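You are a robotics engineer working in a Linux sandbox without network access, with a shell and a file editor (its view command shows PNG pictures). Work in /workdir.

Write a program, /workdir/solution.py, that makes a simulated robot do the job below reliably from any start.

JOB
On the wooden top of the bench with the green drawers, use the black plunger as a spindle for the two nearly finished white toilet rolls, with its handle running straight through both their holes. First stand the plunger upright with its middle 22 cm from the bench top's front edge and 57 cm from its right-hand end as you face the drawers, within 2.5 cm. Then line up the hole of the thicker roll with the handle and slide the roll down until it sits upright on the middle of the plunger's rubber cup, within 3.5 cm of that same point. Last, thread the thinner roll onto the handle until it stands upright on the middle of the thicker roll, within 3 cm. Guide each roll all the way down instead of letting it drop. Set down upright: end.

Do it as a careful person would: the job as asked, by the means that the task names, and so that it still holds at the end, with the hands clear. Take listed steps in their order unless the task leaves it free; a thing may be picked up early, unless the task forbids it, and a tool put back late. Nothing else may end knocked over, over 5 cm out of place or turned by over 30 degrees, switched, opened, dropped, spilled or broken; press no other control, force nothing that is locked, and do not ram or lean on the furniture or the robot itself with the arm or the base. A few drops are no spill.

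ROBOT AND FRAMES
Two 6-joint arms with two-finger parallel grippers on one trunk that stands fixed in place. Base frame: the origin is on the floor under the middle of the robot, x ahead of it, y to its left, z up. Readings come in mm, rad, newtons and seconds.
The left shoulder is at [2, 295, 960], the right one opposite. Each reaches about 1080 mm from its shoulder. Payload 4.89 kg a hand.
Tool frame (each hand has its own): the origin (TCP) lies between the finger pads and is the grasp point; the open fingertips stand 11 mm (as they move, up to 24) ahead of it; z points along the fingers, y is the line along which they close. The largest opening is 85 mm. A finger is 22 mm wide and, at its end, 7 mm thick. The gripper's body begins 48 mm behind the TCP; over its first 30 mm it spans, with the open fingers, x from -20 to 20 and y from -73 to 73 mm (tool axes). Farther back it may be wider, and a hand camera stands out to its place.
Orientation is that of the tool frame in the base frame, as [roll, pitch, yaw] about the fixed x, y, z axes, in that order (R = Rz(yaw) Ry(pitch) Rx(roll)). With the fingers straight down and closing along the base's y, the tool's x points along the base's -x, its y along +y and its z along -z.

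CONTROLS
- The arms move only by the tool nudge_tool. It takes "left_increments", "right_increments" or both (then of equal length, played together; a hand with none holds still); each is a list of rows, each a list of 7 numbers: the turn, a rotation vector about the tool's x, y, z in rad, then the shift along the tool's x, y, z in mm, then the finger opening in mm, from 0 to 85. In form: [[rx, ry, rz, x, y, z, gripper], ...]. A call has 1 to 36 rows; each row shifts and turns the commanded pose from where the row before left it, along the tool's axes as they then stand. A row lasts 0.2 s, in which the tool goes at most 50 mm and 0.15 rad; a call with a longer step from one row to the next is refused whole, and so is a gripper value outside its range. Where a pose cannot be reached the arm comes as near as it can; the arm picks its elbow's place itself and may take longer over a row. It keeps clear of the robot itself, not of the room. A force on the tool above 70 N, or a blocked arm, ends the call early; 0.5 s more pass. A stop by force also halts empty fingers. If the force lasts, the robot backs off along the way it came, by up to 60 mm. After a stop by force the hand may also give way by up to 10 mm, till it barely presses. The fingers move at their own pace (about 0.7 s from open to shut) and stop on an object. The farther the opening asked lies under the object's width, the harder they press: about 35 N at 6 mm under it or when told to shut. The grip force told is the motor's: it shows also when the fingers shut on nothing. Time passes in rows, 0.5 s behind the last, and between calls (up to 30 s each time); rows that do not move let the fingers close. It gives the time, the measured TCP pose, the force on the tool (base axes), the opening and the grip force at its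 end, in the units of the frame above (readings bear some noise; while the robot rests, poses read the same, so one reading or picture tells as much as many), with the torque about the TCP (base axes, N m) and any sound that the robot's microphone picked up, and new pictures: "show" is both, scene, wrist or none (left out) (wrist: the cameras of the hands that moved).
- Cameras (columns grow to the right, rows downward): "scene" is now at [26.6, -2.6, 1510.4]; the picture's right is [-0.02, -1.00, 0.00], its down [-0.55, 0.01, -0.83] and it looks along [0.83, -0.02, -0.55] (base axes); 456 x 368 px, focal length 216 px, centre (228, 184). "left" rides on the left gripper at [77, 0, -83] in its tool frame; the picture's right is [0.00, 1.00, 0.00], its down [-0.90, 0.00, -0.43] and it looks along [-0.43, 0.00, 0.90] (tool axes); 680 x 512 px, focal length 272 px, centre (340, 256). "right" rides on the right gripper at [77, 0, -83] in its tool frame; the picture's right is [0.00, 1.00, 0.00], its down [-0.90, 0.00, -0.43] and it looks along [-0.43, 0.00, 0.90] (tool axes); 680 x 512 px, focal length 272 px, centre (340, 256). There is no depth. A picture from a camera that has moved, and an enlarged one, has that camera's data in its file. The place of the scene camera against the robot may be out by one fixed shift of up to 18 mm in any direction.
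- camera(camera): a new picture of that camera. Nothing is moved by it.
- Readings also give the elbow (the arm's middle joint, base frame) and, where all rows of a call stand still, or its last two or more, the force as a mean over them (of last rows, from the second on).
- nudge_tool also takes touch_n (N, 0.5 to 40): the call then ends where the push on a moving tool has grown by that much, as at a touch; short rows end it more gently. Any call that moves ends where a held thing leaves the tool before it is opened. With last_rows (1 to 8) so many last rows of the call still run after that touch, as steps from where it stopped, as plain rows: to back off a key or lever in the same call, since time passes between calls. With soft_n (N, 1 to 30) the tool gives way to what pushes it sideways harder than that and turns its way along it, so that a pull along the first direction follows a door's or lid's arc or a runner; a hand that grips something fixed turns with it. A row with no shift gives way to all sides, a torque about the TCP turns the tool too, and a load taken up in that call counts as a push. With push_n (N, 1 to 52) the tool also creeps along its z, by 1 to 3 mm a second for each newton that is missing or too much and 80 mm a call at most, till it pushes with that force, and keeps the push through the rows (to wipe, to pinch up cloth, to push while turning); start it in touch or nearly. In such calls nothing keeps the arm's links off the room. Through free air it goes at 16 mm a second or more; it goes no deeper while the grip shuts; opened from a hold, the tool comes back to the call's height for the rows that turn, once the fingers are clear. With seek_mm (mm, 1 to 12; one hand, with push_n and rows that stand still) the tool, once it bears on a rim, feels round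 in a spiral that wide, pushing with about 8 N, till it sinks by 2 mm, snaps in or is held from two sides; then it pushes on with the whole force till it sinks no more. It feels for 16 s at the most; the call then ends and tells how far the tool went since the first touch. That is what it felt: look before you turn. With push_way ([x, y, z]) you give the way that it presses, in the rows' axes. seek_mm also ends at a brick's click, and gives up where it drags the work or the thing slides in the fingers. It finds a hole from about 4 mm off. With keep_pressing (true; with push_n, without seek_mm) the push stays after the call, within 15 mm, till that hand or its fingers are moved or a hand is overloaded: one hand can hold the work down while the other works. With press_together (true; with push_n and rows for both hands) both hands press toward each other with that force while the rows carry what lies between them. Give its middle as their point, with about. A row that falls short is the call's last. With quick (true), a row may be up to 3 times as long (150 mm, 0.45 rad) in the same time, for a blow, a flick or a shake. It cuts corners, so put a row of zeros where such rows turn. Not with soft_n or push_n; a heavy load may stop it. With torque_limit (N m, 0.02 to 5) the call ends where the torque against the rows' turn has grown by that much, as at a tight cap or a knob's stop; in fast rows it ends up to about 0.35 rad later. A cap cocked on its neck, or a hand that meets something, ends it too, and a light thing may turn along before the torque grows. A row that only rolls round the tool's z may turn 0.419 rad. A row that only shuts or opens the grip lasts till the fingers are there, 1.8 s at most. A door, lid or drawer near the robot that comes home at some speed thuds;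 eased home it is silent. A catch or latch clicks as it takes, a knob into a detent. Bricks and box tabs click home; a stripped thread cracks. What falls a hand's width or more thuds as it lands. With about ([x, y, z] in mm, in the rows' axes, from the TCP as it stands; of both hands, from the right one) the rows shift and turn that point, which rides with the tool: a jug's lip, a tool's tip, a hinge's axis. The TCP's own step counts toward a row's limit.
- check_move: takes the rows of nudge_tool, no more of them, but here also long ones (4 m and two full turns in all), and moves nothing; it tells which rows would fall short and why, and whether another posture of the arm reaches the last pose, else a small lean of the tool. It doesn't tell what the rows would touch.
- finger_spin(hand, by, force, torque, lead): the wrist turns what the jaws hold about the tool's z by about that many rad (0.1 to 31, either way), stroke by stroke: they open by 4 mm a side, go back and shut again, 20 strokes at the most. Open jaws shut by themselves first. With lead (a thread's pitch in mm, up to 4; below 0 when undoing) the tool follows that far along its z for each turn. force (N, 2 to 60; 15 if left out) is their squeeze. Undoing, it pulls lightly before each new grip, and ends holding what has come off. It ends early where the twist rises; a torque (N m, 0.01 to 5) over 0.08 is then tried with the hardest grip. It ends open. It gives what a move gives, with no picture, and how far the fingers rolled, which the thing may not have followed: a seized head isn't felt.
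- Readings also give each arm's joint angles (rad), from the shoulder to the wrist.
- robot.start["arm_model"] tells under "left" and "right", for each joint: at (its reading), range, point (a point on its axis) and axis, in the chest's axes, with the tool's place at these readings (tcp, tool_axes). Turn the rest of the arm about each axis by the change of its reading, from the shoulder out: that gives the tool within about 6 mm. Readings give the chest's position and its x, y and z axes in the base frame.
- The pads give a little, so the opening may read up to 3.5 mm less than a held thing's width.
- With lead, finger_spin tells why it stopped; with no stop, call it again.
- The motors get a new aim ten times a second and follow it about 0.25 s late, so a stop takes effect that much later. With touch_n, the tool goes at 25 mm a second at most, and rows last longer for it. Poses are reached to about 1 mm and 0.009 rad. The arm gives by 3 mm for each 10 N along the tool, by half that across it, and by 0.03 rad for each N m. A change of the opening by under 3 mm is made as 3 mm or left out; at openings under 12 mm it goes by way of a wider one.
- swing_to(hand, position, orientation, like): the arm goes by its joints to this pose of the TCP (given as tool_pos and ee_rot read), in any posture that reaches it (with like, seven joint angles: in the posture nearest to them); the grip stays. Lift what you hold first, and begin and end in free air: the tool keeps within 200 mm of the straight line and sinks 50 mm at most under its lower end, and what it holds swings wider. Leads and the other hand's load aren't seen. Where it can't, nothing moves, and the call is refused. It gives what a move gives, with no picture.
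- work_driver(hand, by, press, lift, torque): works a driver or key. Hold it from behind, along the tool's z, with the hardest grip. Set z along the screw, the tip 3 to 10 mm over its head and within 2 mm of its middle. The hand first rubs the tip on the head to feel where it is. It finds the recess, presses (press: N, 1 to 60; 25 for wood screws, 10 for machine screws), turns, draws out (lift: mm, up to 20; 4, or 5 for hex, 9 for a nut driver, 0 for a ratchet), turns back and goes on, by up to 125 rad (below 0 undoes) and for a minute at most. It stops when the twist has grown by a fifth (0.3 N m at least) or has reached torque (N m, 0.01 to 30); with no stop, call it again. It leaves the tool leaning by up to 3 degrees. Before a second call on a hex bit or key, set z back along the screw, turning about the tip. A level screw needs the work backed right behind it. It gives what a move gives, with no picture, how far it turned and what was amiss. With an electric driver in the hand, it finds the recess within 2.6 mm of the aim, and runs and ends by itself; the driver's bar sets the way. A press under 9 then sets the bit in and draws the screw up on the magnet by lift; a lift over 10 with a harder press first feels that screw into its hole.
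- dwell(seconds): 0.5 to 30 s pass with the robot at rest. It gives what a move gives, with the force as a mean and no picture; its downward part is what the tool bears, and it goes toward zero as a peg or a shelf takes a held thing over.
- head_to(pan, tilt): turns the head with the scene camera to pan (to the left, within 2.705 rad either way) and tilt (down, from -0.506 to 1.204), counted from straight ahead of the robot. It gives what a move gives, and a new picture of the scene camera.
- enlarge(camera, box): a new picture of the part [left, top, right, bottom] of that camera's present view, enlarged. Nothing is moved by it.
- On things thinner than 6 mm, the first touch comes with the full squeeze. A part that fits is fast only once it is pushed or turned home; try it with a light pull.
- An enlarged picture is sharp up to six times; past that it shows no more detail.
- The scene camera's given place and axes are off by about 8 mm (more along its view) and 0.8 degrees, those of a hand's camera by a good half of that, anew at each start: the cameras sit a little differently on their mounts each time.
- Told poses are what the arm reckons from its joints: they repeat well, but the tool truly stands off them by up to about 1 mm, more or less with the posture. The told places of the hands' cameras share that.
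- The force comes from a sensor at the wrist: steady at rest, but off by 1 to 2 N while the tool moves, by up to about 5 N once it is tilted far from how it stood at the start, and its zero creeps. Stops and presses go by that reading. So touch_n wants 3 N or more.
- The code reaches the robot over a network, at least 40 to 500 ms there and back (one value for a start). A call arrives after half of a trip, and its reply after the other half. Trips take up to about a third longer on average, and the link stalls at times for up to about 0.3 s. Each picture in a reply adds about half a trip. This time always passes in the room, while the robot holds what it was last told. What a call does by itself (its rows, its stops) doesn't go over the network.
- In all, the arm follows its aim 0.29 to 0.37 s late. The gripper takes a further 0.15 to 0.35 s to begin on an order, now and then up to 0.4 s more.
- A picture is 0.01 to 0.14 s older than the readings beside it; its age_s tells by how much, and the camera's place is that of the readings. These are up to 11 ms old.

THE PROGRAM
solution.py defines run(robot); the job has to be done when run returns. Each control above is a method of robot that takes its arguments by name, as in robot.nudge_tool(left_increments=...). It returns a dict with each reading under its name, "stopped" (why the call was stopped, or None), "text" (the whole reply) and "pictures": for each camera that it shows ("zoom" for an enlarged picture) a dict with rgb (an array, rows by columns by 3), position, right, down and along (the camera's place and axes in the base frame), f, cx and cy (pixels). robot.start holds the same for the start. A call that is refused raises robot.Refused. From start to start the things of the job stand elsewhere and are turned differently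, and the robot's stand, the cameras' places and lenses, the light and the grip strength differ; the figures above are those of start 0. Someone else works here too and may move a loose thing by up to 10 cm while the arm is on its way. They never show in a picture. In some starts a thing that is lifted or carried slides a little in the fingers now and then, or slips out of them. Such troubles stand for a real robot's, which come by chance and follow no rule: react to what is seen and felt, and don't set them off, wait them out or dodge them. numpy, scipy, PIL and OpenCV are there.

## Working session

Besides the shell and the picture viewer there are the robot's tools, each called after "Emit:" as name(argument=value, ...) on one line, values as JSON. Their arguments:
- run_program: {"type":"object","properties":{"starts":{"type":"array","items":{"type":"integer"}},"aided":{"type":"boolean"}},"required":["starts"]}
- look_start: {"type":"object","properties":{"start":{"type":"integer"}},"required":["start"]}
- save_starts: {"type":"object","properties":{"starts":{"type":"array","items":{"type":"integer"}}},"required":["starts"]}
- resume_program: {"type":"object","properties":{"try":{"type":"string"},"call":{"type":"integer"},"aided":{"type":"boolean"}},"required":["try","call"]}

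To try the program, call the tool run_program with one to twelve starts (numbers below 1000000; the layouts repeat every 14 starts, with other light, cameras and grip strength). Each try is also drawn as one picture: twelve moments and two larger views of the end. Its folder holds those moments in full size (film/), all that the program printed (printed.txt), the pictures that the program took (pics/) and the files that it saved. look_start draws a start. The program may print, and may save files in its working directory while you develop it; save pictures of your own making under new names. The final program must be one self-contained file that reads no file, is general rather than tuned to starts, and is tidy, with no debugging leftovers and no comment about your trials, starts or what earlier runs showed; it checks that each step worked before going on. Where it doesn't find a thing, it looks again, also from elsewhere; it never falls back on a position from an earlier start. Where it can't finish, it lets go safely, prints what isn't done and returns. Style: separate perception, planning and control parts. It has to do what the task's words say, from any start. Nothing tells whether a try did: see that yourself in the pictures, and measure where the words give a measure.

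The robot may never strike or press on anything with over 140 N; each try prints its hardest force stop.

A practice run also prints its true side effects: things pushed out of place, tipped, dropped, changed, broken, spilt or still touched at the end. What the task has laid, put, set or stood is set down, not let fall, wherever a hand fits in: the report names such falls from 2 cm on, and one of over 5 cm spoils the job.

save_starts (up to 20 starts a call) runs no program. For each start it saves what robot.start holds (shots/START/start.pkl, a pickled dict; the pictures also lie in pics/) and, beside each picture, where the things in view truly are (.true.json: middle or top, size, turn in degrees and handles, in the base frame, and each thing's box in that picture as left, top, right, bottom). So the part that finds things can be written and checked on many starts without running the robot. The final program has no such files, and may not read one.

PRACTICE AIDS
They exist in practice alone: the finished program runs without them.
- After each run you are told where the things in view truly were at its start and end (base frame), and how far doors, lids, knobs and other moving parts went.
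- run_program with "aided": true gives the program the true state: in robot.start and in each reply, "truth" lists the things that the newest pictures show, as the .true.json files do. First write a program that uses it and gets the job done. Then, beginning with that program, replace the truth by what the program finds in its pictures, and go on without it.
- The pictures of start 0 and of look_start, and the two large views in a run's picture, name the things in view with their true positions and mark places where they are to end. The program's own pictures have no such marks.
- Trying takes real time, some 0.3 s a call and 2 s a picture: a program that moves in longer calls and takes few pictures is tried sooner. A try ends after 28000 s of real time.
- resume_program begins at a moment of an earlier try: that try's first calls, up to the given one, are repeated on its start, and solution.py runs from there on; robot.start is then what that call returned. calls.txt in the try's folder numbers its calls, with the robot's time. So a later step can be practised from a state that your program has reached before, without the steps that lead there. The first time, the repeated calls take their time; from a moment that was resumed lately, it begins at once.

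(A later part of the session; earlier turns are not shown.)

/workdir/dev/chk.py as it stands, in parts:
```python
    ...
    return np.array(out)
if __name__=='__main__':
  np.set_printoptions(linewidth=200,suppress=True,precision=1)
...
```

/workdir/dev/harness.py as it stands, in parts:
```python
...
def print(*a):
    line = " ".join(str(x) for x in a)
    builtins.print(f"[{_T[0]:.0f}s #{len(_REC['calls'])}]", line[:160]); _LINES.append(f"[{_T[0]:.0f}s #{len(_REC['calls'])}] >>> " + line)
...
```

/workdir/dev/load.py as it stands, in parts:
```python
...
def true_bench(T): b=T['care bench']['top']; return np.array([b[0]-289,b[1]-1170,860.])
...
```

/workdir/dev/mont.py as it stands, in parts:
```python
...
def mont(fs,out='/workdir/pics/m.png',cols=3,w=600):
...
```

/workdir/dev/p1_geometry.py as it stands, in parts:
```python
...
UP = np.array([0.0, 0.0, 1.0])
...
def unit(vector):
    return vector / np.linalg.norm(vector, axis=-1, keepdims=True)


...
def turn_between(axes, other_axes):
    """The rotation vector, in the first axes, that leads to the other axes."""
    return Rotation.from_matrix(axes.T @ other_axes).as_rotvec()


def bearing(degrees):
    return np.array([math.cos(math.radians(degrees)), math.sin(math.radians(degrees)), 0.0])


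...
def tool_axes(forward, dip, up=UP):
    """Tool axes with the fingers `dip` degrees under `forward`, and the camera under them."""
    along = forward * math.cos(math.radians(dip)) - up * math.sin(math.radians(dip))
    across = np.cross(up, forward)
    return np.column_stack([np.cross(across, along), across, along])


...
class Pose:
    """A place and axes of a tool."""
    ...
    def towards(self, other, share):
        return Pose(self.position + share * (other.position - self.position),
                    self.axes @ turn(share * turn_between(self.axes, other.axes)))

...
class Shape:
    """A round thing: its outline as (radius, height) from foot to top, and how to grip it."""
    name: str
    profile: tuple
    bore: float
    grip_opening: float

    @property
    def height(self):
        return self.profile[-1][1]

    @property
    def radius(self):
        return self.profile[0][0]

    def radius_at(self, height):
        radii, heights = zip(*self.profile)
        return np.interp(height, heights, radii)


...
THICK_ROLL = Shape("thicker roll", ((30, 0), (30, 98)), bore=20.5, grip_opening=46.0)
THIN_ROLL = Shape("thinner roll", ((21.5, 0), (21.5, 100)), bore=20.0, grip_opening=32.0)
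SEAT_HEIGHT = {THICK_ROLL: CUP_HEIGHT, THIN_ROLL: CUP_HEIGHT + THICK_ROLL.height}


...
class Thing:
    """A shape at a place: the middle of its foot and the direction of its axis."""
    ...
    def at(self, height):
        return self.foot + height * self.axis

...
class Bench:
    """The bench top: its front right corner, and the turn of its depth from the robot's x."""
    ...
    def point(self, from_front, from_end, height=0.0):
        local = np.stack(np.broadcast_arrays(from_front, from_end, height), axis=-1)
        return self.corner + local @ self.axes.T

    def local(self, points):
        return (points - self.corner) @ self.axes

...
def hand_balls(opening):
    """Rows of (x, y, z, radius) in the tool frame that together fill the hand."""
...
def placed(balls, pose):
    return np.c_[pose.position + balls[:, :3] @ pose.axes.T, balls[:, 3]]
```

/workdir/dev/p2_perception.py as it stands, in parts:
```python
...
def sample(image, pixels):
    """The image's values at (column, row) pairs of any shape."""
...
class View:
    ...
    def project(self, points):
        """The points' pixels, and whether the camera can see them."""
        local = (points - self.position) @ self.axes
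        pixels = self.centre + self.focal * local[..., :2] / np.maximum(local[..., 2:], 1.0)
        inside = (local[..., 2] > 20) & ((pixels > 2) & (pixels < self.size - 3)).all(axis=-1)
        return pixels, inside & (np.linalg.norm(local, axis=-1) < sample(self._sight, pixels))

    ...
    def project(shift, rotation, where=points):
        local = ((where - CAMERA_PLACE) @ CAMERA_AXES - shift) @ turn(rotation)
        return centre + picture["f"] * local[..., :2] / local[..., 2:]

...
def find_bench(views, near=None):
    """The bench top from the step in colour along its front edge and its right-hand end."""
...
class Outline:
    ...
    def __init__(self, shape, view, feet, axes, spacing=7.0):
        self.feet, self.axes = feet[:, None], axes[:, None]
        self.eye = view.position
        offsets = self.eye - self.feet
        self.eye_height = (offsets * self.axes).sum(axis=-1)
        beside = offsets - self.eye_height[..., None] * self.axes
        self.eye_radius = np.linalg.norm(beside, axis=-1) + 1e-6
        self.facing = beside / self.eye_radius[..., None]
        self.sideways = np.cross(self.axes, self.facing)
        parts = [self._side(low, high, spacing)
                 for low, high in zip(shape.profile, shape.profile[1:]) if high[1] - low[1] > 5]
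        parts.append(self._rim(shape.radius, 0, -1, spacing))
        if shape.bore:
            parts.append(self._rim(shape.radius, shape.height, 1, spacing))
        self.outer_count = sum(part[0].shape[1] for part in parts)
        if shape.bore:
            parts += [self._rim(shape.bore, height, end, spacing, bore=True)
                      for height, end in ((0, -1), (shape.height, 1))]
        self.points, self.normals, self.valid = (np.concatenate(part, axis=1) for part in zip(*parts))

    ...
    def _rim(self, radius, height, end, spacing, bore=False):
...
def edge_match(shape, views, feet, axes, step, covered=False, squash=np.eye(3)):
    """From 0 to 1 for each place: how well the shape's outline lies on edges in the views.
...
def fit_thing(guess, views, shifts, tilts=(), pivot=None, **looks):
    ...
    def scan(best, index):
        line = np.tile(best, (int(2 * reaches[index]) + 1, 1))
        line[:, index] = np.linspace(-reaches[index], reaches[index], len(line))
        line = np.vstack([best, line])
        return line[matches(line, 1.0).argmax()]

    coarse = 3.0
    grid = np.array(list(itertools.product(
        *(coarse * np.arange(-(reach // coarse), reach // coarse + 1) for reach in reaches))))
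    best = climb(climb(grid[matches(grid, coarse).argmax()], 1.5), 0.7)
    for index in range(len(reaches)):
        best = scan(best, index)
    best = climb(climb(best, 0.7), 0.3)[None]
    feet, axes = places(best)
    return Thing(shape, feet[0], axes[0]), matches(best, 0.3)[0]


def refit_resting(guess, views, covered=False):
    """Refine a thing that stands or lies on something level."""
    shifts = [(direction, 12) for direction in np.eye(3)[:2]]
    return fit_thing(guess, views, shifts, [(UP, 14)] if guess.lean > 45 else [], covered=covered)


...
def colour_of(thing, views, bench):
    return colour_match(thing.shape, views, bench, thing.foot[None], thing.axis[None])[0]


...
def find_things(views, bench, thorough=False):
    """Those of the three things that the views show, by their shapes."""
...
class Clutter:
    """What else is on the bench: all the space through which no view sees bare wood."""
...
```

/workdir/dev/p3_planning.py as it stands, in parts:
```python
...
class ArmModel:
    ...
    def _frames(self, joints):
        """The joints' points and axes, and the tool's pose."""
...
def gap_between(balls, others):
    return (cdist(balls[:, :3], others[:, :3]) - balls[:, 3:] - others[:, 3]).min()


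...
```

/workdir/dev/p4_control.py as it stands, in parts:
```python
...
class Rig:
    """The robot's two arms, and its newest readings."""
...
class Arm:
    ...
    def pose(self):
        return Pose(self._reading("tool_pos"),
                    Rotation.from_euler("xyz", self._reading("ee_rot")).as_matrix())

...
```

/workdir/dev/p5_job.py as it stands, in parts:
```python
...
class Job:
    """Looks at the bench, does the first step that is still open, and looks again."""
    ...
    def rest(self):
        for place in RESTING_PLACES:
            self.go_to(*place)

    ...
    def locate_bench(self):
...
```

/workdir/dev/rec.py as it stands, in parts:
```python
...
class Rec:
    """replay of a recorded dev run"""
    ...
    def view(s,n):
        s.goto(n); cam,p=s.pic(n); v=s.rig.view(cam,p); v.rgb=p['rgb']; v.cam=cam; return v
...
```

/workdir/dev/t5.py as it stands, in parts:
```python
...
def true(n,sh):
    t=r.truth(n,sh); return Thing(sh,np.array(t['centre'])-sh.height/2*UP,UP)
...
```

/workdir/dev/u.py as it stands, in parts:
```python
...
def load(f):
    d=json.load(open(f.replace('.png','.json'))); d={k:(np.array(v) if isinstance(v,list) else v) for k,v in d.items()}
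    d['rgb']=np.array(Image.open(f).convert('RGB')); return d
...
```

```bash
cd /workdir/dev; cat harness.py build.sh load.py rec.py show.py t4.py t2.py; ls ../runs
```

```text
# ---------------- dev harness (not in the final program) ----------------
import pickle, time, builtins
np.set_printoptions(suppress=True)
_REC = dict(calls=[], log=[])
_NAMES = {"plunger": "plunger", "thicker roll": "toilet roll", "thinner roll": "roll end"}
_LINES = []
_TRUTH = {}
_T = [0.0]
MAX_ROUNDS = 7
def print(*a):
    line = " ".join(str(x) for x in a)
    builtins.print(f"[{_T[0]:.0f}s #{len(_REC['calls'])}]", line[:160]); _LINES.append(f"[{_T[0]:.0f}s #{len(_REC['calls'])}] >>> " + line)
def LOG(tag, **kw):
    text = ""
    th = kw.get("thing")
    if th is not None:
        text = f"{th.shape.name} {np.round(th.middle, 1)} lean {th.lean:.1f}"
        t = _TRUTH.get(_NAMES[th.shape.name])
        if t: text += f" ERR {np.round(th.middle - t['centre'], 1)} tilt {t['tilt']}"
    rest = {k: (round(float(v), 2) if isinstance(v, (float, np.floating)) else v) for k, v in kw.items() if k != "thing"}
    _LINES.append(f"[{_T[0]:.0f}s #{len(_REC['calls'])}] {tag} {text} {rest}".replace("np.float64", "").replace("np.float32", ""))
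    _REC["log"].append((len(_REC["calls"]), tag, {k: ((v.shape.name, v.foot, v.axis) if isinstance(v, Thing) else v) for k, v in kw.items()}))
class _Spy:
    def __init__(self, robot):
        self._r = robot; self.start = robot.start; self.Refused = robot.Refused
    def __getattr__(self, name):
        def call(**kw):
            r = getattr(self._r, name)(**kw)
            _T[0] = r.get("time", _T[0])
            for t in r.get("truth") or []: _TRUTH[t["name"]] = t
            light = {k: v for k, v in r.items() if k not in ("pictures", "text")}
            light["pictures"] = {c: {k: v for k, v in p.items() if k != "rgb"} for c, p in (r.get("pictures") or {}).items()}
            _REC["calls"].append((name, kw, light))
            if name == "nudge_tool":
                h = "left" if "left_increments" in kw else "right"
                _LINES.append(f"[{_T[0]:.0f}s #{len(_REC['calls'])}]     {h} rows {len(kw[h + '_increments'])} -> {np.round(r[h + '_tool_pos'])} gap {r[h + '_finger_gap']} {r[h + '_grasp_force']}N f {r[h + '_ft_force']} {'touch' if 'touch_n' in kw else ''} {(r['stopped'] or '')[:70]}")
            return r
        return call
def run(robot):
    t0 = time.process_time()
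    job = Job(_Spy(robot))
    try:
        job.run()
    finally:
        _REC["errors"] = {n: a.mount_error for n, a in job.rig.arms.items()}
        _REC["bench"] = job.bench and (job.bench.corner, job.bench.yaw)
        _REC["start"] = {k: v for k, v in robot.start.items() if k != "pictures"}
        pickle.dump(_REC, open("rec.pkl", "wb"))
        open("log.txt", "w").write("\n".join(_LINES) + f"\ncpu {time.process_time() - t0:.0f}\n")
#!/bin/bash
# build.sh dev [extra.py] -> solution.py with harness; build.sh final -> clean program
cd /workdir/dev
if [ "$1" = final ]; then cat p1_*.py p2_*.py p3_*.py p4_*.py p5_*.py | grep -v '^ *LOG(' > ../solution.py
else cat p1_*.py p2_*.py p3_*.py p4_*.py p5_*.py harness.py $2 > ../solution.py; fi
python3 -m py_compile ../solution.py && wc -l ../solution.py; rm -rf ../__pycache__
import pickle,glob,sys,time
DEBUG=[]
def LOG(tag,**kw): DEBUG.append((tag,kw))
for f in sorted(glob.glob('/workdir/dev/p[1-5]_*.py')): exec(compile(open(f).read(),f,'exec'))
np.set_printoptions(linewidth=220,suppress=True,precision=2)
SURV=sorted(glob.glob('/workdir/runs/00[89]*/survey.pkl'))
def true_bench(T): b=T['care bench']['top']; return np.array([b[0]-289,b[1]-1170,860.])
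NAMES={PLUNGER:'plunger',THICK_ROLL:'toilet roll',THIN_ROLL:'roll end'}
def survey_views(f):
    D=pickle.load(open(f,'rb'));O=D['out'];T={t['name']:t for t in D['start']['truth']}
    E={'right':find_mount_error(O[6]['pic']),'left':find_mount_error(O[12]['pic'])}
    return D,T,E,[View(o['pic'],E[o['hand']],placed(hand_balls(85),Pose(o['p'],o['R']))) for o in O]
from load import *
import json,os,mont
from PIL import Image
class Rec:
    """replay of a recorded dev run"""
    def __init__(s,d):
        s.d='/workdir/runs/'+d; s.R=pickle.load(open(s.d+'/rec.pkl','rb')); s.calls=s.R['calls']; s.log=s.R['log']
        class FR:
            start=s.R['start']; Refused=Exception
        s.rig=Rig(FR)
        for n,a in s.rig.arms.items(): a.mount_error=s.R['errors'][n]
        s.bench=Bench(*s.R['bench'])
        fs=sorted((f for f in glob.glob(s.d+'/pics/*.png') if not os.path.basename(f).startswith('000_')),key=lambda f:int(os.path.basename(f).split('_')[0]))
        s.files=dict(zip([i+1 for i,c in enumerate(s.calls) if c[2]['pictures']],fs))
    def goto(s,n):
        s.rig.readings=s.R['start']
        for name,kw,r in s.calls[:n]:
            if 'left_tool_pos' in r: s.rig.readings=r
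    def pic(s,n):
        name,kw,r=s.calls[n-1]; cam=list(r['pictures'])[0]
        p=dict(r['pictures'][cam]); p['rgb']=np.array(Image.open(s.files[n]).convert('RGB')); return cam,p
    def view(s,n):
        s.goto(n); cam,p=s.pic(n); v=s.rig.view(cam,p); v.rgb=p['rgb']; v.cam=cam; return v
    def truth(s,n,shape):
        for name,kw,r in s.calls[:n][::-1]:
            for t in r.get('truth') or []:
                if t['name']==NAMES[shape]: return t
    def logged(s,n,tag=None):
        return [Thing({x.name:x for x in NAMES}[kw['thing'][0]],kw['thing'][1],kw['thing'][2]) for k,t,kw in s.log if k==n and 'thing' in kw and tag in(None,t)]
def draw(v,things,scale=2):
    im=cv2.resize(v.rgb,None,fx=scale,fy=scale,interpolation=cv2.INTER_CUBIC)
    for th in things:
        o=Outline(th.shape,v,th.foot[None],th.axis[None]); px,seen=v.project(o.points[0])
        for p,s_,va in zip(px,seen,o.valid[0]):
            if va and abs(p).max()<3000: cv2.circle(im,tuple(int(x) for x in (p+.5)*scale),1 if scale<3 else 2,(0,255,0) if s_ else (255,0,0),-1)
    return im
from rec import *
# show.py run cols width n1 n2 ... : pictures of these calls with the next logged fits
r=Rec(sys.argv[1]); ims=[]
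for n in map(int,sys.argv[4:]):
    v=r.view(n); th=r.logged(n) or r.logged(n+1); im=draw(v,th); cv2.putText(im,str(n),(10,40),0,1.3,(255,0,0),3); ims.append(im)
mont.mont(ims,cols=int(sys.argv[2]),w=int(sys.argv[3]))
from load import *
class FakeRobot:
    class Refused(Exception): pass
    def __init__(s,start): s.start=start
for f in SURV:
    D,T,E,V=survey_views(f);S=D['start']
    job=Job(FakeRobot(S))
    t=time.time();job.locate_bench();print(f.split('/')[3],job.bench.corner-true_bench(T),round(time.time()-t,1))
    for name,end in (('left',850),('right',300)):
        arm=job.rig.arms[name];g=Pose(job.bench.point(-80,end,530),tool_axes(bearing(0),30))
        t=time.time();r=plan_route(job.room(arm),arm.limb,g);print('  calib',name,r and [p.position for p in r],round(job.room(arm).clearance(arm.limb)),round(time.time()-t,1))
    b=find_bench([V[1],V[2]],job.bench);vs=[V[i] for i in(0,1,2,7,8)]
    t=time.time();job.bench=b;job.things=find_things(vs,b);job.clutter=Clutter(vs,b,job.things.values());print('  survey',round(time.time()-t,1))
    limbs=[a.limb.at(Pose(b.point(*pl[1:4]),tool_axes(bearing(0),45))) for pl in RESTING_PLACES for a in [job.rig.arms[pl[0]]]]
    def show(n,p,t):
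        z=p and p.grip.axes[:,2]
        print('  ',n,p and (p.arm,p.grip.position,'head',round(math.degrees(math.atan2(z[1],z[0]))),'dip',round(math.degrees(math.asin(-z[2]))),'place',p.heading),round(time.time()-t,1))
    t=time.time();room=job.room().without(PLUNGER);show('plunger',plan_transfer(room,room,limbs,job.things[PLUNGER],230,b.goal,LIFT),t)
    job.things[PLUNGER]=Thing(PLUNGER,b.goal,UP)
    for sh in (THICK_ROLL,THIN_ROLL):
        t=time.time();seat=SEAT_HEIGHT[sh]
        show(sh.name,plan_transfer(job.room().without(sh),job.room().without(PLUNGER,THICK_ROLL,sh),limbs,job.things[sh],72,b.goal+seat*UP,462-seat),t)
        if sh is THICK_ROLL:
            room=job.room().without(sh);t=time.time();sp=[p for p in free_spots(room,job.things[sh].middle) if level_distance(p,job.things[sh].middle)>70]
            show('  steep '+str(b.local(sp[0])),plan_transfer(room,room,limbs,job.things[sh],72,sp[0],LIFT,True),t)
        job.things[sh]=Thing(sh,b.goal+seat*UP,UP)
from load import *
import mont
ims=[]
for f in SURV:
    D,T,E,V=survey_views(f)
    b=find_bench([V[1],V[2]],Bench(true_bench(T),0.))
    vs=[V[i] for i in(0,1,2,7,8)]
    things=[search_bench(sh,vs,b) for sh in NAMES]
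    t=time.time();C=Clutter(vs,b,things);print(f,round(time.time()-t,2))
    im=cv2.applyColorMap(np.clip(C.heights*1.0,0,255).astype(np.uint8),cv2.COLORMAP_TURBO)[...,::-1]
    im=cv2.resize(im,None,fx=4,fy=4,interpolation=cv2.INTER_NEAREST)
    for th in things:
        l=b.local(th.foot)/6*4+2; cv2.circle(im,(int(l[1]),int(l[0])),int(th.shape.radius/6*4),(255,255,255),1)
    cv2.circle(im,(int(570/6*4),int(220/6*4)),45,(0,255,0),1)
    ims.append(im[::-1,::-1])
from PIL import Image
Image.fromarray(np.vstack([np.hstack(ims[i:i+2]) for i in range(0,8,2)])).save('/workdir/pics/m.png')
002_start0
003_start0
004_start0
005_start0
005_start1
006_start0
006_start1
006_start2
006_start3
006_start4
006_start5
007_start0
007_start1
007_start10
007_start13
007_start18
007_start5
007_start7
007_start8
008_start0
009_start1
009_start10
009_start13
009_start18
009_start5
009_start7
009_start8
010_start0
011_start1
011_start2
011_start3
011_start4
011_start5
011_start8
```

```bash
cd /workdir/dev; cat t8.py; python3 - <<'E'
import json,glob
for s in range(14):
    T={}
    for f in glob.glob(f'/workdir/shots/{s}/pics/*.true.json'):
        d=json.load(open(f))
        d=d if isinstance(d,list) else d.get('things',d)
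        for t in d: T[t['name']]=t
    if s==5:
        for t in T.values(): print({k:v for k,v in t.items() if k!='box'})
    b=T['care bench']['top']; c=(b[0]-289,b[1]-1170)
    print(s,c,{n:(round(t['centre'][0]-c[0]),round(t['centre'][1]-c[1])) for n,t in T.items() if 'centre' in t and (n in('plunger','toilet roll','roll end') or 'jug' in n)})
E
```

```text
from rec import *
r=Rec('011_start8'); r.goto(51); L=r.rig.arms['right'].limb
hb=placed(hand_balls(85),L.pose); ab=L.model.balls(L.joints)
D=cdist(hb[:,:3],ab[:,:3])-hb[:,3:]-ab[:,3]
print(len(ab)); print(np.round(D[hand_balls(85)[:,2]>-125].min(0))); print(np.round(D[-1]))
# jug profile
best=[]
for f in SURV[:5]:
    D_,T,E,V=survey_views(f); b=Bench(true_bench(T),0.); vs=[V[i] for i in(0,1,2,3,4,5)]
    from scipy.optimize import minimize
    def cost(x,step):
        sh=Shape('j',((x[0],0),(x[1],x[2])),x[1]-1.5,0); return -edge_match(sh,vs,b.point(x[3],x[4])[None],UP[None],step)[0]
    res=min((minimize(lambda x:cost(x,2.),[a,c,h,180,190],method='Nelder-Mead',options=dict(initial_simplex=np.r_[[[a,c,h,180,190]],np.array([a,c,h,180,190])+2*np.eye(5)])) for a in(34,38,42) for c in(44,48) for h in(120,130,140)),key=lambda q:q.fun)
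    print(res.x,res.fun)
x=res.x
ims=[]
for i in(0,1,2,3,4,5):
    V[i].rgb=D_['out'][i]['pic']['rgb']; th=Thing(Shape('j',((x[0],0),(x[1],x[2])),x[1]-1.5,0),b.point(x[3],x[4]),UP)
    c=V[i].project(th.middle[None])[0][0].astype(int)*4; im=draw(V[i],[th],4); ims.append(im[max(0,c[1]-330):c[1]+330,max(0,c[0]-440):c[0]+440])
mont.mont(ims,cols=3,w=640)
0 (580.0, -570.0) {'plunger': (141, 826), 'toilet roll': (126, 307), 'roll end': (84, 530)}
1 (580.0, -570.0) {'plunger': (138, 759), 'toilet roll': (45, 358), 'roll end': (82, 525)}
2 (580.0, -570.0) {'plunger': (150, 760), 'toilet roll': (69, 264), 'roll end': (103, 531)}
3 (580.0, -570.0) {'plunger': (138, 856), 'toilet roll': (111, 380), 'roll end': (88, 502)}
4 (630.0, -570.0) {'plunger': (166, 747), 'toilet roll': (116, 318), 'roll end': (100, 520)}
{'name': 'plunger', 'centre': [718.0, 287.0, 1075.0], 'size': [135.0, 135.0, 430.0], 'yaw': -91.0, 'tilt': 0, 'foot_top_z': [860.0, 1290.0], 'handles': [[718.0, 287.0, 1182.0]]}
{'name': 'care bench', 'top': [869.0, 650.0, 860.0], 'size': [2280.0, 540.0], 'yaw': -90.0}
{'name': 'toilet roll', 'centre': [852.0, -282.0, 909.0], 'size': [60.0, 60.0, 98.0], 'yaw': 93.0, 'tilt': 0, 'foot_top_z': [860.0, 958.0]}
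{'name': 'roll end', 'centre': [680.0, 0.0, 910.0], 'size': [43.0, 43.0, 100.0], 'yaw': 180.0, 'tilt': 0, 'foot_top_z': [860.0, 960.0]}
5 (580.0, -520.0) {'plunger': (138, 807), 'toilet roll': (272, 238), 'roll end': (100, 520)}
6 (580.0, -570.0) {'plunger': (150, 760), 'toilet roll': (243, 338), 'roll end': (100, 520)}
7 (580.0, -520.0) {'plunger': (150, 760), 'toilet roll': (92, 182), 'roll end': (100, 520)}
8 (630.0, -570.0) {'plunger': (150, 760), 'toilet roll': (226, 287), 'roll end': (116, 507)}
9 (580.0, -520.0) {'plunger': (150, 760), 'toilet roll': (71, 273), 'roll end': (88, 519)}
10 (580.0, -470.0) {'plunger': (150, 760), 'toilet roll': (54, 220), 'roll end': (100, 520)}
11 (630.0, -570.0) {'plunger': (152, 741), 'toilet roll': (91, 356), 'roll end': (100, 520)}
12 (580.0, -620.0) {'plunger': (150, 760), 'toilet roll': (84, 339), 'roll end': (94, 529)}
13 (580.0, -570.0) {'plunger': (136, 746), 'toilet roll': (255, 307), 'roll end': (100, 520)}
```

```bash
cd /workdir/dev; python3 - <<'E'
from rec import *
r=Rec('011_start5')
print([(n,list(r.calls[n-1][2]['pictures'])) for n in list(r.files)[:12]])
ims=[]
for n in list(r.files)[2:8]:
    v=r.view(n); ims.append(v.rgb)
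mont.mont(ims,cols=3,w=600)
E
```

```text
[(2, ['left']), (4, ['right']), (6, ['right']), (8, ['right']), (10, ['left']), (12, ['left']), (14, ['right']), (16, ['right']), (20, ['left']), (22, ['left']), (24, ['left']), (26, ['left'])]
```

View /workdir/pics/m.png

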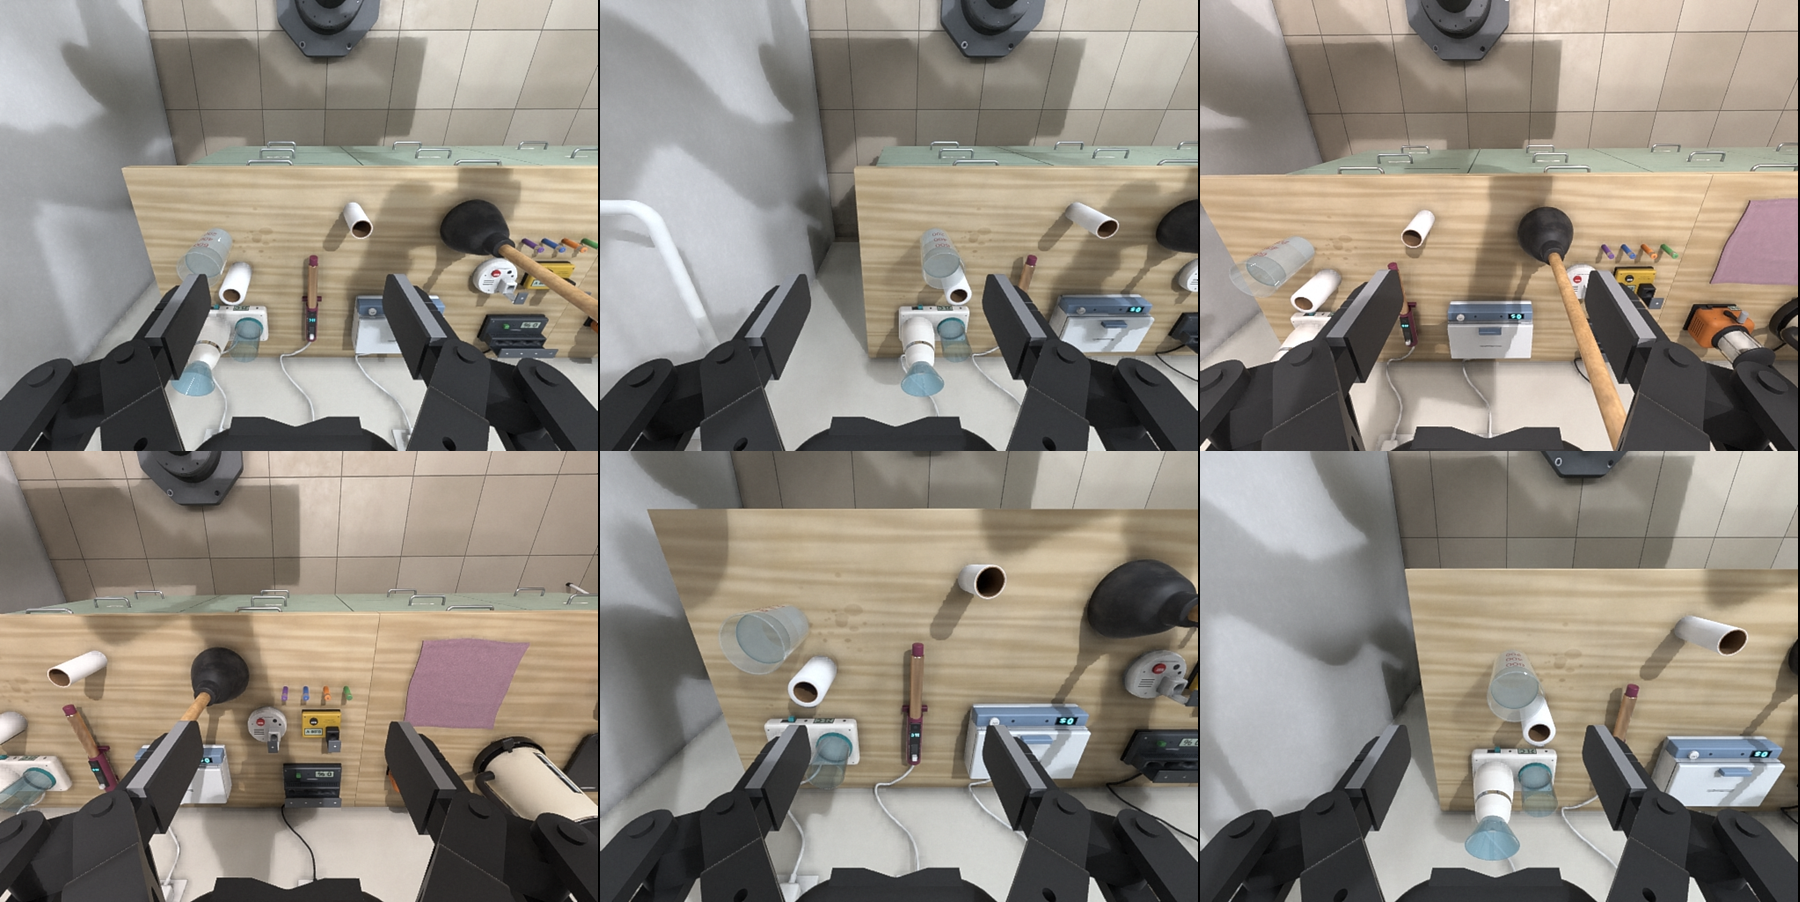

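```bash
cd /workdir/dev; python3 - <<'E'
import re
s=open('p1_geometry.py').read()
s=s.replace('''THIN_ROLL = Shape("thinner roll", ((21.5, 0), (21.5, 100)), bore=20.0, grip_opening=32.0)
''','''THIN_ROLL = Shape("thinner roll", ((21.5, 0), (21.5, 100)), bore=20.0, grip_opening=32.0)
JUG = Shape("jug", ((35, 0), (45.5, 130)), bore=43.0)
''').replace('''    grip_opening: float

''','''    grip_opening: float = 0.0

''')
open('p1_geometry.py','w').write(s)
s=open('p2_perception.py').read()
s=s.replace("parts.append(self._rim(shape.radius, shape.height, 1, spacing))","parts.append(self._rim(*shape.profile[-1], 1, spacing))")
open('p2_perception.py','w').write(s)
E
cat > t9.py <<'E'
from rec import *
def surveys():
    for d in sorted(glob.glob('/workdir/runs/01[01]_*')):
        r=Rec(os.path.basename(d)); ns=list(r.files)[2:8]
        yield d,r,[r.view(n) for n in ns]
if __name__=='__main__':
  for d,r,vs in surveys():
    b=r.bench; things=find_things(vs,b); t=time.time(); C=Clutter(vs,b,things.values())
    idx=np.argwhere(C.heights>130); idx=idx[idx[:,0]<60]
    spots=b.point(*(idx.T*6.))
    sc=np.concatenate([edge_match(JUG,vs,spots[i:i+1000],np.tile(UP,(len(spots[i:i+1000]),1)),5) for i in range(0,len(spots),1000)])
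    out=[]
    for k in range(4):
        i=sc.argmax(); s0=sc[i]; sc[np.linalg.norm(spots-spots[i],axis=1)<30]=0
        th,m=refit_resting(Thing(JUG,spots[i],UP),vs); out.append((np.round(b.local(th.foot)[:2]).tolist(),round(s0,2),round(m,2),round(colour_of(th,vs,b),2)))
    print(d[-10:],len(spots),round(time.time()-t,1),str(out).replace('np.float64','').replace('np.float32',''))
E
python3 t9.py
```

```text
010_start0 1200 1.4 [([242.0, 1040.0], (0.32), (0.26), (-0.06)), ([183.0, 190.0], (0.27), (0.32), (0.87)), ([227.0, 1009.0], (0.25), (0.24), (-0.04)), ([341.0, 636.0], (0.2), (0.19), (0.1))]
011_start1 1279 1.4 [([267.0, 920.0], (0.3), (0.26), (0.35)), ([181.0, 189.0], (0.28), (0.33), (0.89)), ([276.0, 1071.0], (0.27), (0.29), (-0.02)), ([247.0, 938.0], (0.25), (0.22), (0.03))]
011_start2 1268 1.3 [([274.0, 900.0], (0.31), (0.3), (0.39)), ([184.0, 191.0], (0.31), (0.35), (0.84)), ([252.0, 1008.0], (0.31), (0.27), (-0.06)), ([269.0, 920.0], (0.27), (0.28), (0.38))]
011_start3 1222 1.3 [([185.0, 191.0], (0.31), (0.33), (0.88)), ([264.0, 1039.0], (0.26), (0.24), (0.03)), ([273.0, 1089.0], (0.25), (0.25), (0.01)), ([264.0, 1003.0], (0.25), (0.24), (-0.12))]
011_start4 1068 1.3 [([187.0, 191.0], (0.34), (0.33), (0.83)), ([264.0, 909.0], (0.25), (0.21), (0.41)), ([226.0, 887.0], (0.23), (0.19), (0.18)), ([352.0, 671.0], (0.22), (0.2), (0.17))]
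011_start5 1218 1.2 [([182.0, 190.0], (0.29), (0.34), (0.87)), ([272.0, 1080.0], (0.28), (0.3), (-0.0)), ([271.0, 1016.0], (0.24), (0.25), (-0.07)), ([272.0, 1036.0], (0.22), (0.24), (0.04))]
011_start8 1163 1.2 [([188.0, 193.0], (0.34), (0.35), (0.84)), ([309.0, 924.0], (0.28), (0.25), (0.22)), ([277.0, 925.0], (0.27), (0.24), (0.32)), ([244.0, 915.0], (0.24), (0.2), (0.14))]
```

```bash
cd /workdir/dev; cat > t10.py <<'E'
from t9 import *
ims=[]
for d,r,vs in surveys():
    T={t['name']:t for t in r.R['start']['truth']}; tb=Bench(true_bench(T),0.)
    b=find_bench(vs[4:],tb)
    print(d[-10:],r.bench.corner-tb.corner,round(r.bench.yaw,4),b.corner-tb.corner,round(b.yaw,4), b.goal-tb.goal)
    for v in vs[4:]:
        P=tb.point(*np.mgrid[-10:10.1:1,30:500:6]); px,seen=v.project(P); ok=seen.all(0)
        print('   y',np.round(sample(v.yellowness,px)[:,ok].mean(1)*100).astype(int),'\n   b',np.round(sample(v.brightness,px)[:,ok].mean(1)*100-400).astype(int))
E
python3 t10.py
```

```text
010_start0 [-3.85  0.94  0.  ] -0.0032 [-3.68  0.36  0.  ] -0.0024 [-2.31 -0.17  0.  ]
   y [ 8  8  8  8  8 10 13 16 19 21 23 24 25 25 25 25 25 25 25 25 24] 
   b [21 15 15 22 26 29 33 43 59 75 80 81 81 81 81 81 81 81 82 82 82]
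   y [ 7  6  7  9 11 14 17 19 21 22 24 25 25 25 25 25 25 25 25 25 25] 
   b [58 58 58 57 58 62 71 83 92 96 96 95 94 93 94 94 94 94 95 95 95]
011_start1 [-1.02  1.51  0.  ] -0.0014 [-0.6 -0.3  0. ] 0.0 [-0.6 -0.3  0. ]
   y [18 18 18 18 18 18 18 20 22 24 25 27 29 30 30 29 29 29 28 28 28] 
   b [50 50 50 50 50 50 50 50 52 59 71 80 83 83 83 84 84 85 85 86 86]
   y [21 21 21 20 20 19 20 22 23 25 27 30 31 32 32 32 32 32 32 32 32] 
   b [59 59 60 62 63 65 67 72 79 86 91 91 89 88 88 88 88 88 88 88 88]
011_start2 [-3.88 -0.57  0.  ] -0.006 [-2.41 -2.22  0.  ] -0.004 [-0.13 -3.1   0.  ]
   y [20 20 21 21 21 22 24 27 30 31 32 33 34 35 35 35 35 35 34 34 34] 
   b [39 39 39 39 38 38 38 40 50 66 82 90 92 91 91 91 92 92 92 92 92]
   y [23 23 22 22 23 23 25 26 27 28 29 31 33 34 35 35 35 35 35 34 34] 
   b [ 44  45  46  46  47  48  52  60  74  89  99 102 102 101 100 100 100 100 100 101 101]
011_start3 [-4.54 -0.53  0.  ] -0.0052 [-2.81 -1.13  0.  ] -0.0018 [-1.78 -1.53  0.  ]
   y [29 29 29 29 29 30 33 37 40 40 40 42 44 45 45 45 45 45 45 44 44] 
   b [52 52 52 52 52 51 48 48 56 74 89 95 96 95 95 95 95 96 96 96 96]
   y [32 31 30 29 29 30 32 34 37 38 39 41 43 44 45 45 45 45 45 44 44] 
   b [ 57  59  62  66  68  70  72  76  85  95 103 107 107 106 105 105 105 105 105 105 106]
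011_start4 [-5.91 -2.84  0.  ] 0.002 [-2.12 -2.58  0.  ] -0.0016 [-1.21 -2.93  0.  ]
   y [20 20 20 20 20 21 23 24 26 27 28 30 32 33 33 33 33 33 33 33 32] 
   b [ 89  89  89  89  89  88  89  94 102 113 119 120 119 117 117 117 117 118 118 118 118]
   y [-9223372036854775808 -9223372036854775808 -9223372036854775808 -9223372036854775808 -9223372036854775808 -9223372036854775808 -9223372036854775808 -9223372036854775808 -9223372036854775808 -9223372036854775808
 -9223372036854775808 -9223372036854775808 -9223372036854775808 -9223372036854775808 -9223372036854775808 -9223372036854775808 -9223372036854775808 -9223372036854775808 -9223372036854775808 -9223372036854775808
 -9223372036854775808] 
   b [-9223372036854775808 -9223372036854775808 -9223372036854775808 -9223372036854775808 -9223372036854775808 -9223372036854775808 -9223372036854775808 -9223372036854775808 -9223372036854775808 -9223372036854775808
 -9223372036854775808 -9223372036854775808 -9223372036854775808 -9223372036854775808 -9223372036854775808 -9223372036854775808 -9223372036854775808 -9223372036854775808 -9223372036854775808 -9223372036854775808
 -9223372036854775808]
011_start5 [-0.9   0.23  0.  ] 0.0008 [-0.64 -0.12  0.  ] 0.0008 [-1.1   0.06  0.  ]
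   y [10 10 10 10 10 11 11 13 16 18 20 23 24 25 26 26 26 25 25 25 25] 
   b [ 74  74  74  74  74  74  74  75  81  93 104 109 110 110 110 110 110 110 110 110 111]
   y [13 13 13 14 14 15 16 17 19 20 22 24 25 26 26 26 25 25 25 25 25] 
   b [ 80  80  80  80  80  81  86  96 108 119 123 123 121 120 120 120 120 120 120 121 121]
011_start8 [-5.41 -2.6   0.  ] 0.0004 [-1.97 -2.33  0.  ] -0.0026 [-0.49 -2.91  0.  ]
   y [22 22 22 21 21 21 23 25 27 29 30 33 35 36 36 36 36 36 36 36 36] 
   b [ 78  78  78  78  78  79  79  82  89 100 108 111 109 107 106 106 106 107 107 107 107]
   y [-9223372036854775808 -9223372036854775808 -9223372036854775808 -9223372036854775808 -9223372036854775808 -9223372036854775808 -9223372036854775808 -9223372036854775808 -9223372036854775808 -9223372036854775808
 -9223372036854775808 -9223372036854775808 -9223372036854775808 -9223372036854775808 -9223372036854775808 -9223372036854775808 -9223372036854775808 -9223372036854775808 -9223372036854775808 -9223372036854775808
 -9223372036854775808] 
   b [-9223372036854775808 -9223372036854775808 -9223372036854775808 -9223372036854775808 -9223372036854775808 -9223372036854775808 -9223372036854775808 -9223372036854775808 -9223372036854775808 -9223372036854775808
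 -9223372036854775808 -9223372036854775808 -9223372036854775808 -9223372036854775808 -9223372036854775808 -9223372036854775808 -9223372036854775808 -9223372036854775808 -9223372036854775808 -9223372036854775808
 -9223372036854775808]/workdir/dev/t10.py:9: RuntimeWarning: Mean of empty slice.
  print('   y',np.round(sample(v.yellowness,px)[:,ok].mean(1)*100).astype(int),'\n   b',np.round(sample(v.brightness,px)[:,ok].mean(1)*100-400).astype(int))
numpy/_core/_methods.py:136: RuntimeWarning: invalid value encountered in divide
  ret = um.true_divide(
/workdir/dev/t10.py:9: RuntimeWarning: invalid value encountered in cast
  print('   y',np.round(sample(v.yellowness,px)[:,ok].mean(1)*100).astype(int),'\n   b',np.round(sample(v.brightness,px)[:,ok].mean(1)*100-400).astype(int))
```

```bash
cd /workdir/dev
cat > x_self.py <<'E'
def run(robot):
    job = Job(robot); job.locate_bench(); job.rest()
    rng = np.random.default_rng(1); out = []
    for k in range(260):
        arm = job.rig.arms[("right", "left")[k % 2]]; sg = -1 if k % 2 == 0 else 1
        pos = np.array([rng.uniform(620, 880), sg * rng.uniform(-50, 400), rng.uniform(930, 1250)])
        head = rng.choice([-1, 1]) * rng.uniform(35, 110); dip = rng.uniform(0, 80)
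        g = Pose(pos, tool_axes(bearing(head), dip))
        L = arm.limb
        for s in np.linspace(0, 1, 12)[1:]:
            L = L and L.at(arm.pose.towards(g, s))
        if L is None: continue
        a = arm.pose
        row = [*turn_between(a.axes, g.axes), *((g.position - a.position) @ a.axes), 85]
        r = robot.check_move(**{arm.name + "_increments": [[float(x) for x in row]]})
        out.append((arm.name, pos, head, dip, L.joints, r["text"]))
    pickle.dump((out, {k: v for k, v in robot.start.items() if k != "pictures"}), open("self.pkl", "wb"))
E
./build.sh dev x_self.py
```

```text
1523 ../solution.py
```

Emit:
run_program(starts=[8], aided=true)

```text
start 8: the program ran to its end; ended at 26 s after 224 calls; force stops 0; side effects: none; picture: runs/012_start8/film.png
truly, at the start (base frame, mm): plunger middle [780.0, 190.0, 1075.0], turned 180.0 degrees; care bench top [919.0, 600.0, 860.0], turned -90.0 degrees; toilet roll middle [856.0, -283.0, 909.0], turned -68.0 degrees; roll end middle [746.0, -63.0, 910.0], turned -91.0 degrees
truly, at the end (base frame, mm): plunger middle [780.0, 190.0, 1075.0], turned 180.0 degrees; care bench top [919.0, 600.0, 860.0], turned -90.0 degrees; toilet roll middle [856.0, -283.0, 909.0], turned -68.0 degrees; roll end middle [746.0, -63.0, 910.0], turned -91.0 degrees
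```

```bash
cd /workdir/dev; cat > t11.py <<'E'
from load import *
import collections,re
out,S=pickle.load(open('/workdir/runs/012_start8/self.pkl','rb'))
class FR: start=S; Refused=Exception
rig=Rig(FR)
print(collections.Counter(re.sub(r'[-\d.]+','#',o[5])[:260] for o in out).most_common(8))
rows=[]
for name,pos,head,dip,j,text in out:
    m=rig.arms[name].model; pose=Pose(pos,tool_axes(bearing(head),dip))
    H=hand_balls(85); hb=placed(H[H[:,2]>-125],pose)
    pts,_,_=m._frames(j); _,sh,el,fe,wr,fl=pts
    fore=np.linspace(np.r_[el,45],np.r_[fe,45],12); w=np.linspace(np.r_[fe-25*unit(wr-fe),46],np.r_[wr,46],4)
    rows.append((gap_between(hb,fore),gap_between(hb,w),j[3],j[4]-math.pi/2,j[5],'in reach' in text and 'every' in text,'body' in text,name,head,dip))
rows.sort(key=lambda r:min(r[:2]))
for r in rows[:60]: print(np.round(r[:5],2),*r[5:8],round(r[8]),round(r[9]))
print([ (np.round(r[:5],2),r[6]) for r in rows[60:] if not r[5]])
E
python3 t11.py
```

```text
[('every row is in reach', 198), ("left hand would fall short: row # (row #: the arm would meet the robot's body; short by # mm and # rad; no clear posture reaches the last pose from here; it does with the tool turned by [#, #, #] rad about the base axes)", 8), ("left hand would fall short: row # (row #: the arm would meet the robot's body; short by # mm and # rad; another posture of the arm reaches the last pose)", 7), ("right hand would fall short: row # (row #: the arm would meet the robot's body; short by # mm and # rad; another posture of the arm reaches the last pose)", 6), ("right hand would fall short: row # (row #: the arm would meet the robot's body; short by # mm and # rad; no clear posture reaches the last pose from here; it does with the tool turned by [#, #, #] rad about the base axes)", 3)]
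[-15.7  -13.56   3.31   1.34   0.22] True False left 58 3
[-9.31 -5.75  3.87  1.19  0.07] True False left 55 2
[ 1.62 -0.3   0.81  1.32  2.39] False True right -60 10
[12.85  0.19  2.68  1.3   1.16] False True left 72 14
[2.12 0.31 0.44 1.3  2.38] False True right -69 11
[3.33 6.22 3.42 1.34 0.45] False True left 40 6
[14.26  4.43  2.29  1.3   1.49] False True left 48 15
[15.41  6.33  1.91  1.29  1.51] False True left 47 16
[18.5   7.06  2.75  1.28  0.82] False True left 67 12
[ 8.15 22.32  0.2   1.01  2.68] False True left 108 16
[19.77  8.87  2.94  1.34  0.73] False True right -63 9
[11.81  9.08  1.57  1.25  1.97] False True left 72 17
[21.36 10.65  2.64  1.18  0.86] False True right -41 17
[10.94 11.41  4.05  1.14  0.24] False True left 40 6
[12.62 13.16  3.48  1.17  0.32] True False left 52 8
[13.18 13.98  0.74  1.13  2.53] False True left 95 15
[15.61 14.13  1.24  1.12  2.  ] False True right -71 24
[21.58 14.46  1.86  1.18  1.36] False True right -76 22
[15.74 14.58  0.97  1.11  2.66] False True left 97 13
[14.83 15.98  0.79  1.1   2.52] False True right -67 16
[17.64 17.33  1.44  1.06  2.12] False True right -60 25
[20.15 17.67  3.03  1.25  0.53] True False left 54 10
[25.67 19.58  2.07  1.12  1.29] False True left 41 25
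[23.83 21.17  1.32  1.15  1.65] False True left 63 24
[23.28 21.99  1.57  1.05  1.82] False True right -82 29
[30.33 23.2   3.73  1.14  0.51] True False right -47 13
[23.21 41.48  0.29  0.78  2.79] False True left 110 19
[35.72 28.96  2.67  1.    0.72] False True left 42 23
[29.19 31.56  0.61  0.91  2.57] False True left 98 23
[29.76 29.2   1.65  0.97  1.75] True False right -86 34
[29.31 31.12  0.95  0.92  2.36] True False left 106 28
[32.73 32.63  1.83  0.93  1.75] True False left 80 36
[33.38 35.04  0.97  0.88  1.99] True False right -92 37
[34.55 36.5   1.16  0.86  2.07] True False right -94 37
[35.02 34.83  1.09  0.93  1.67] True False right -75 37
[34.94 36.87  1.13  0.86  1.99] True False right -74 38
[40.51 42.48  1.24  0.81  1.84] True False right -80 42
[43.32 41.46  2.04  0.92  1.18] True False right -68 35
[50.59 43.69  3.68  0.81  0.24] True False right -43 13
[45.48 44.53  1.43  0.74  2.19] True False right -109 42
[47.34 45.51  2.35  0.86  1.  ] True False left 43 36
[47.7  46.69  2.35  0.88  1.17] True False right -52 37
[46.76 47.07  1.46  0.74  1.9 ] True False right -64 46
[48.84 50.06  1.46  0.75  1.69] True False left 69 47
[49.56 49.04  0.79  0.7   2.54] True False left 101 34
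[52.25 51.09  2.65  0.81  0.92] True False right -45 37
[54.19 52.6   1.52  0.65  1.96] True False right -82 50
[54.44 53.69  1.99  0.78  1.36] True False right -50 45
[54.96 55.48  1.81  0.7   1.58] True False right -63 50
[60.1  56.71  2.35  0.74  0.77] True False left 52 38
[59.94 57.2   2.12  0.73  1.31] True False left 70 47
[62.52 57.49  3.24  0.73  0.51] True False left 44 29
[63.26 58.05  2.61  0.72  0.53] True False right -42 30
[62.42 59.84  0.82  0.57  2.34] True False right -94 48
[64.7  60.91  1.15  0.55  2.  ] True False right -110 56
[67.27 61.34  2.44  0.67  0.93] True False right -44 45
[67.16 61.76  1.07  0.54  2.29] True False right -95 51
[68.01 61.96  2.91  0.66  0.39] True False right -36 26
[70.75 64.23  2.87  0.63  0.54] True False right -43 35
[71.05 64.51  1.85  0.63  1.07] True False left 55 50
[]
```

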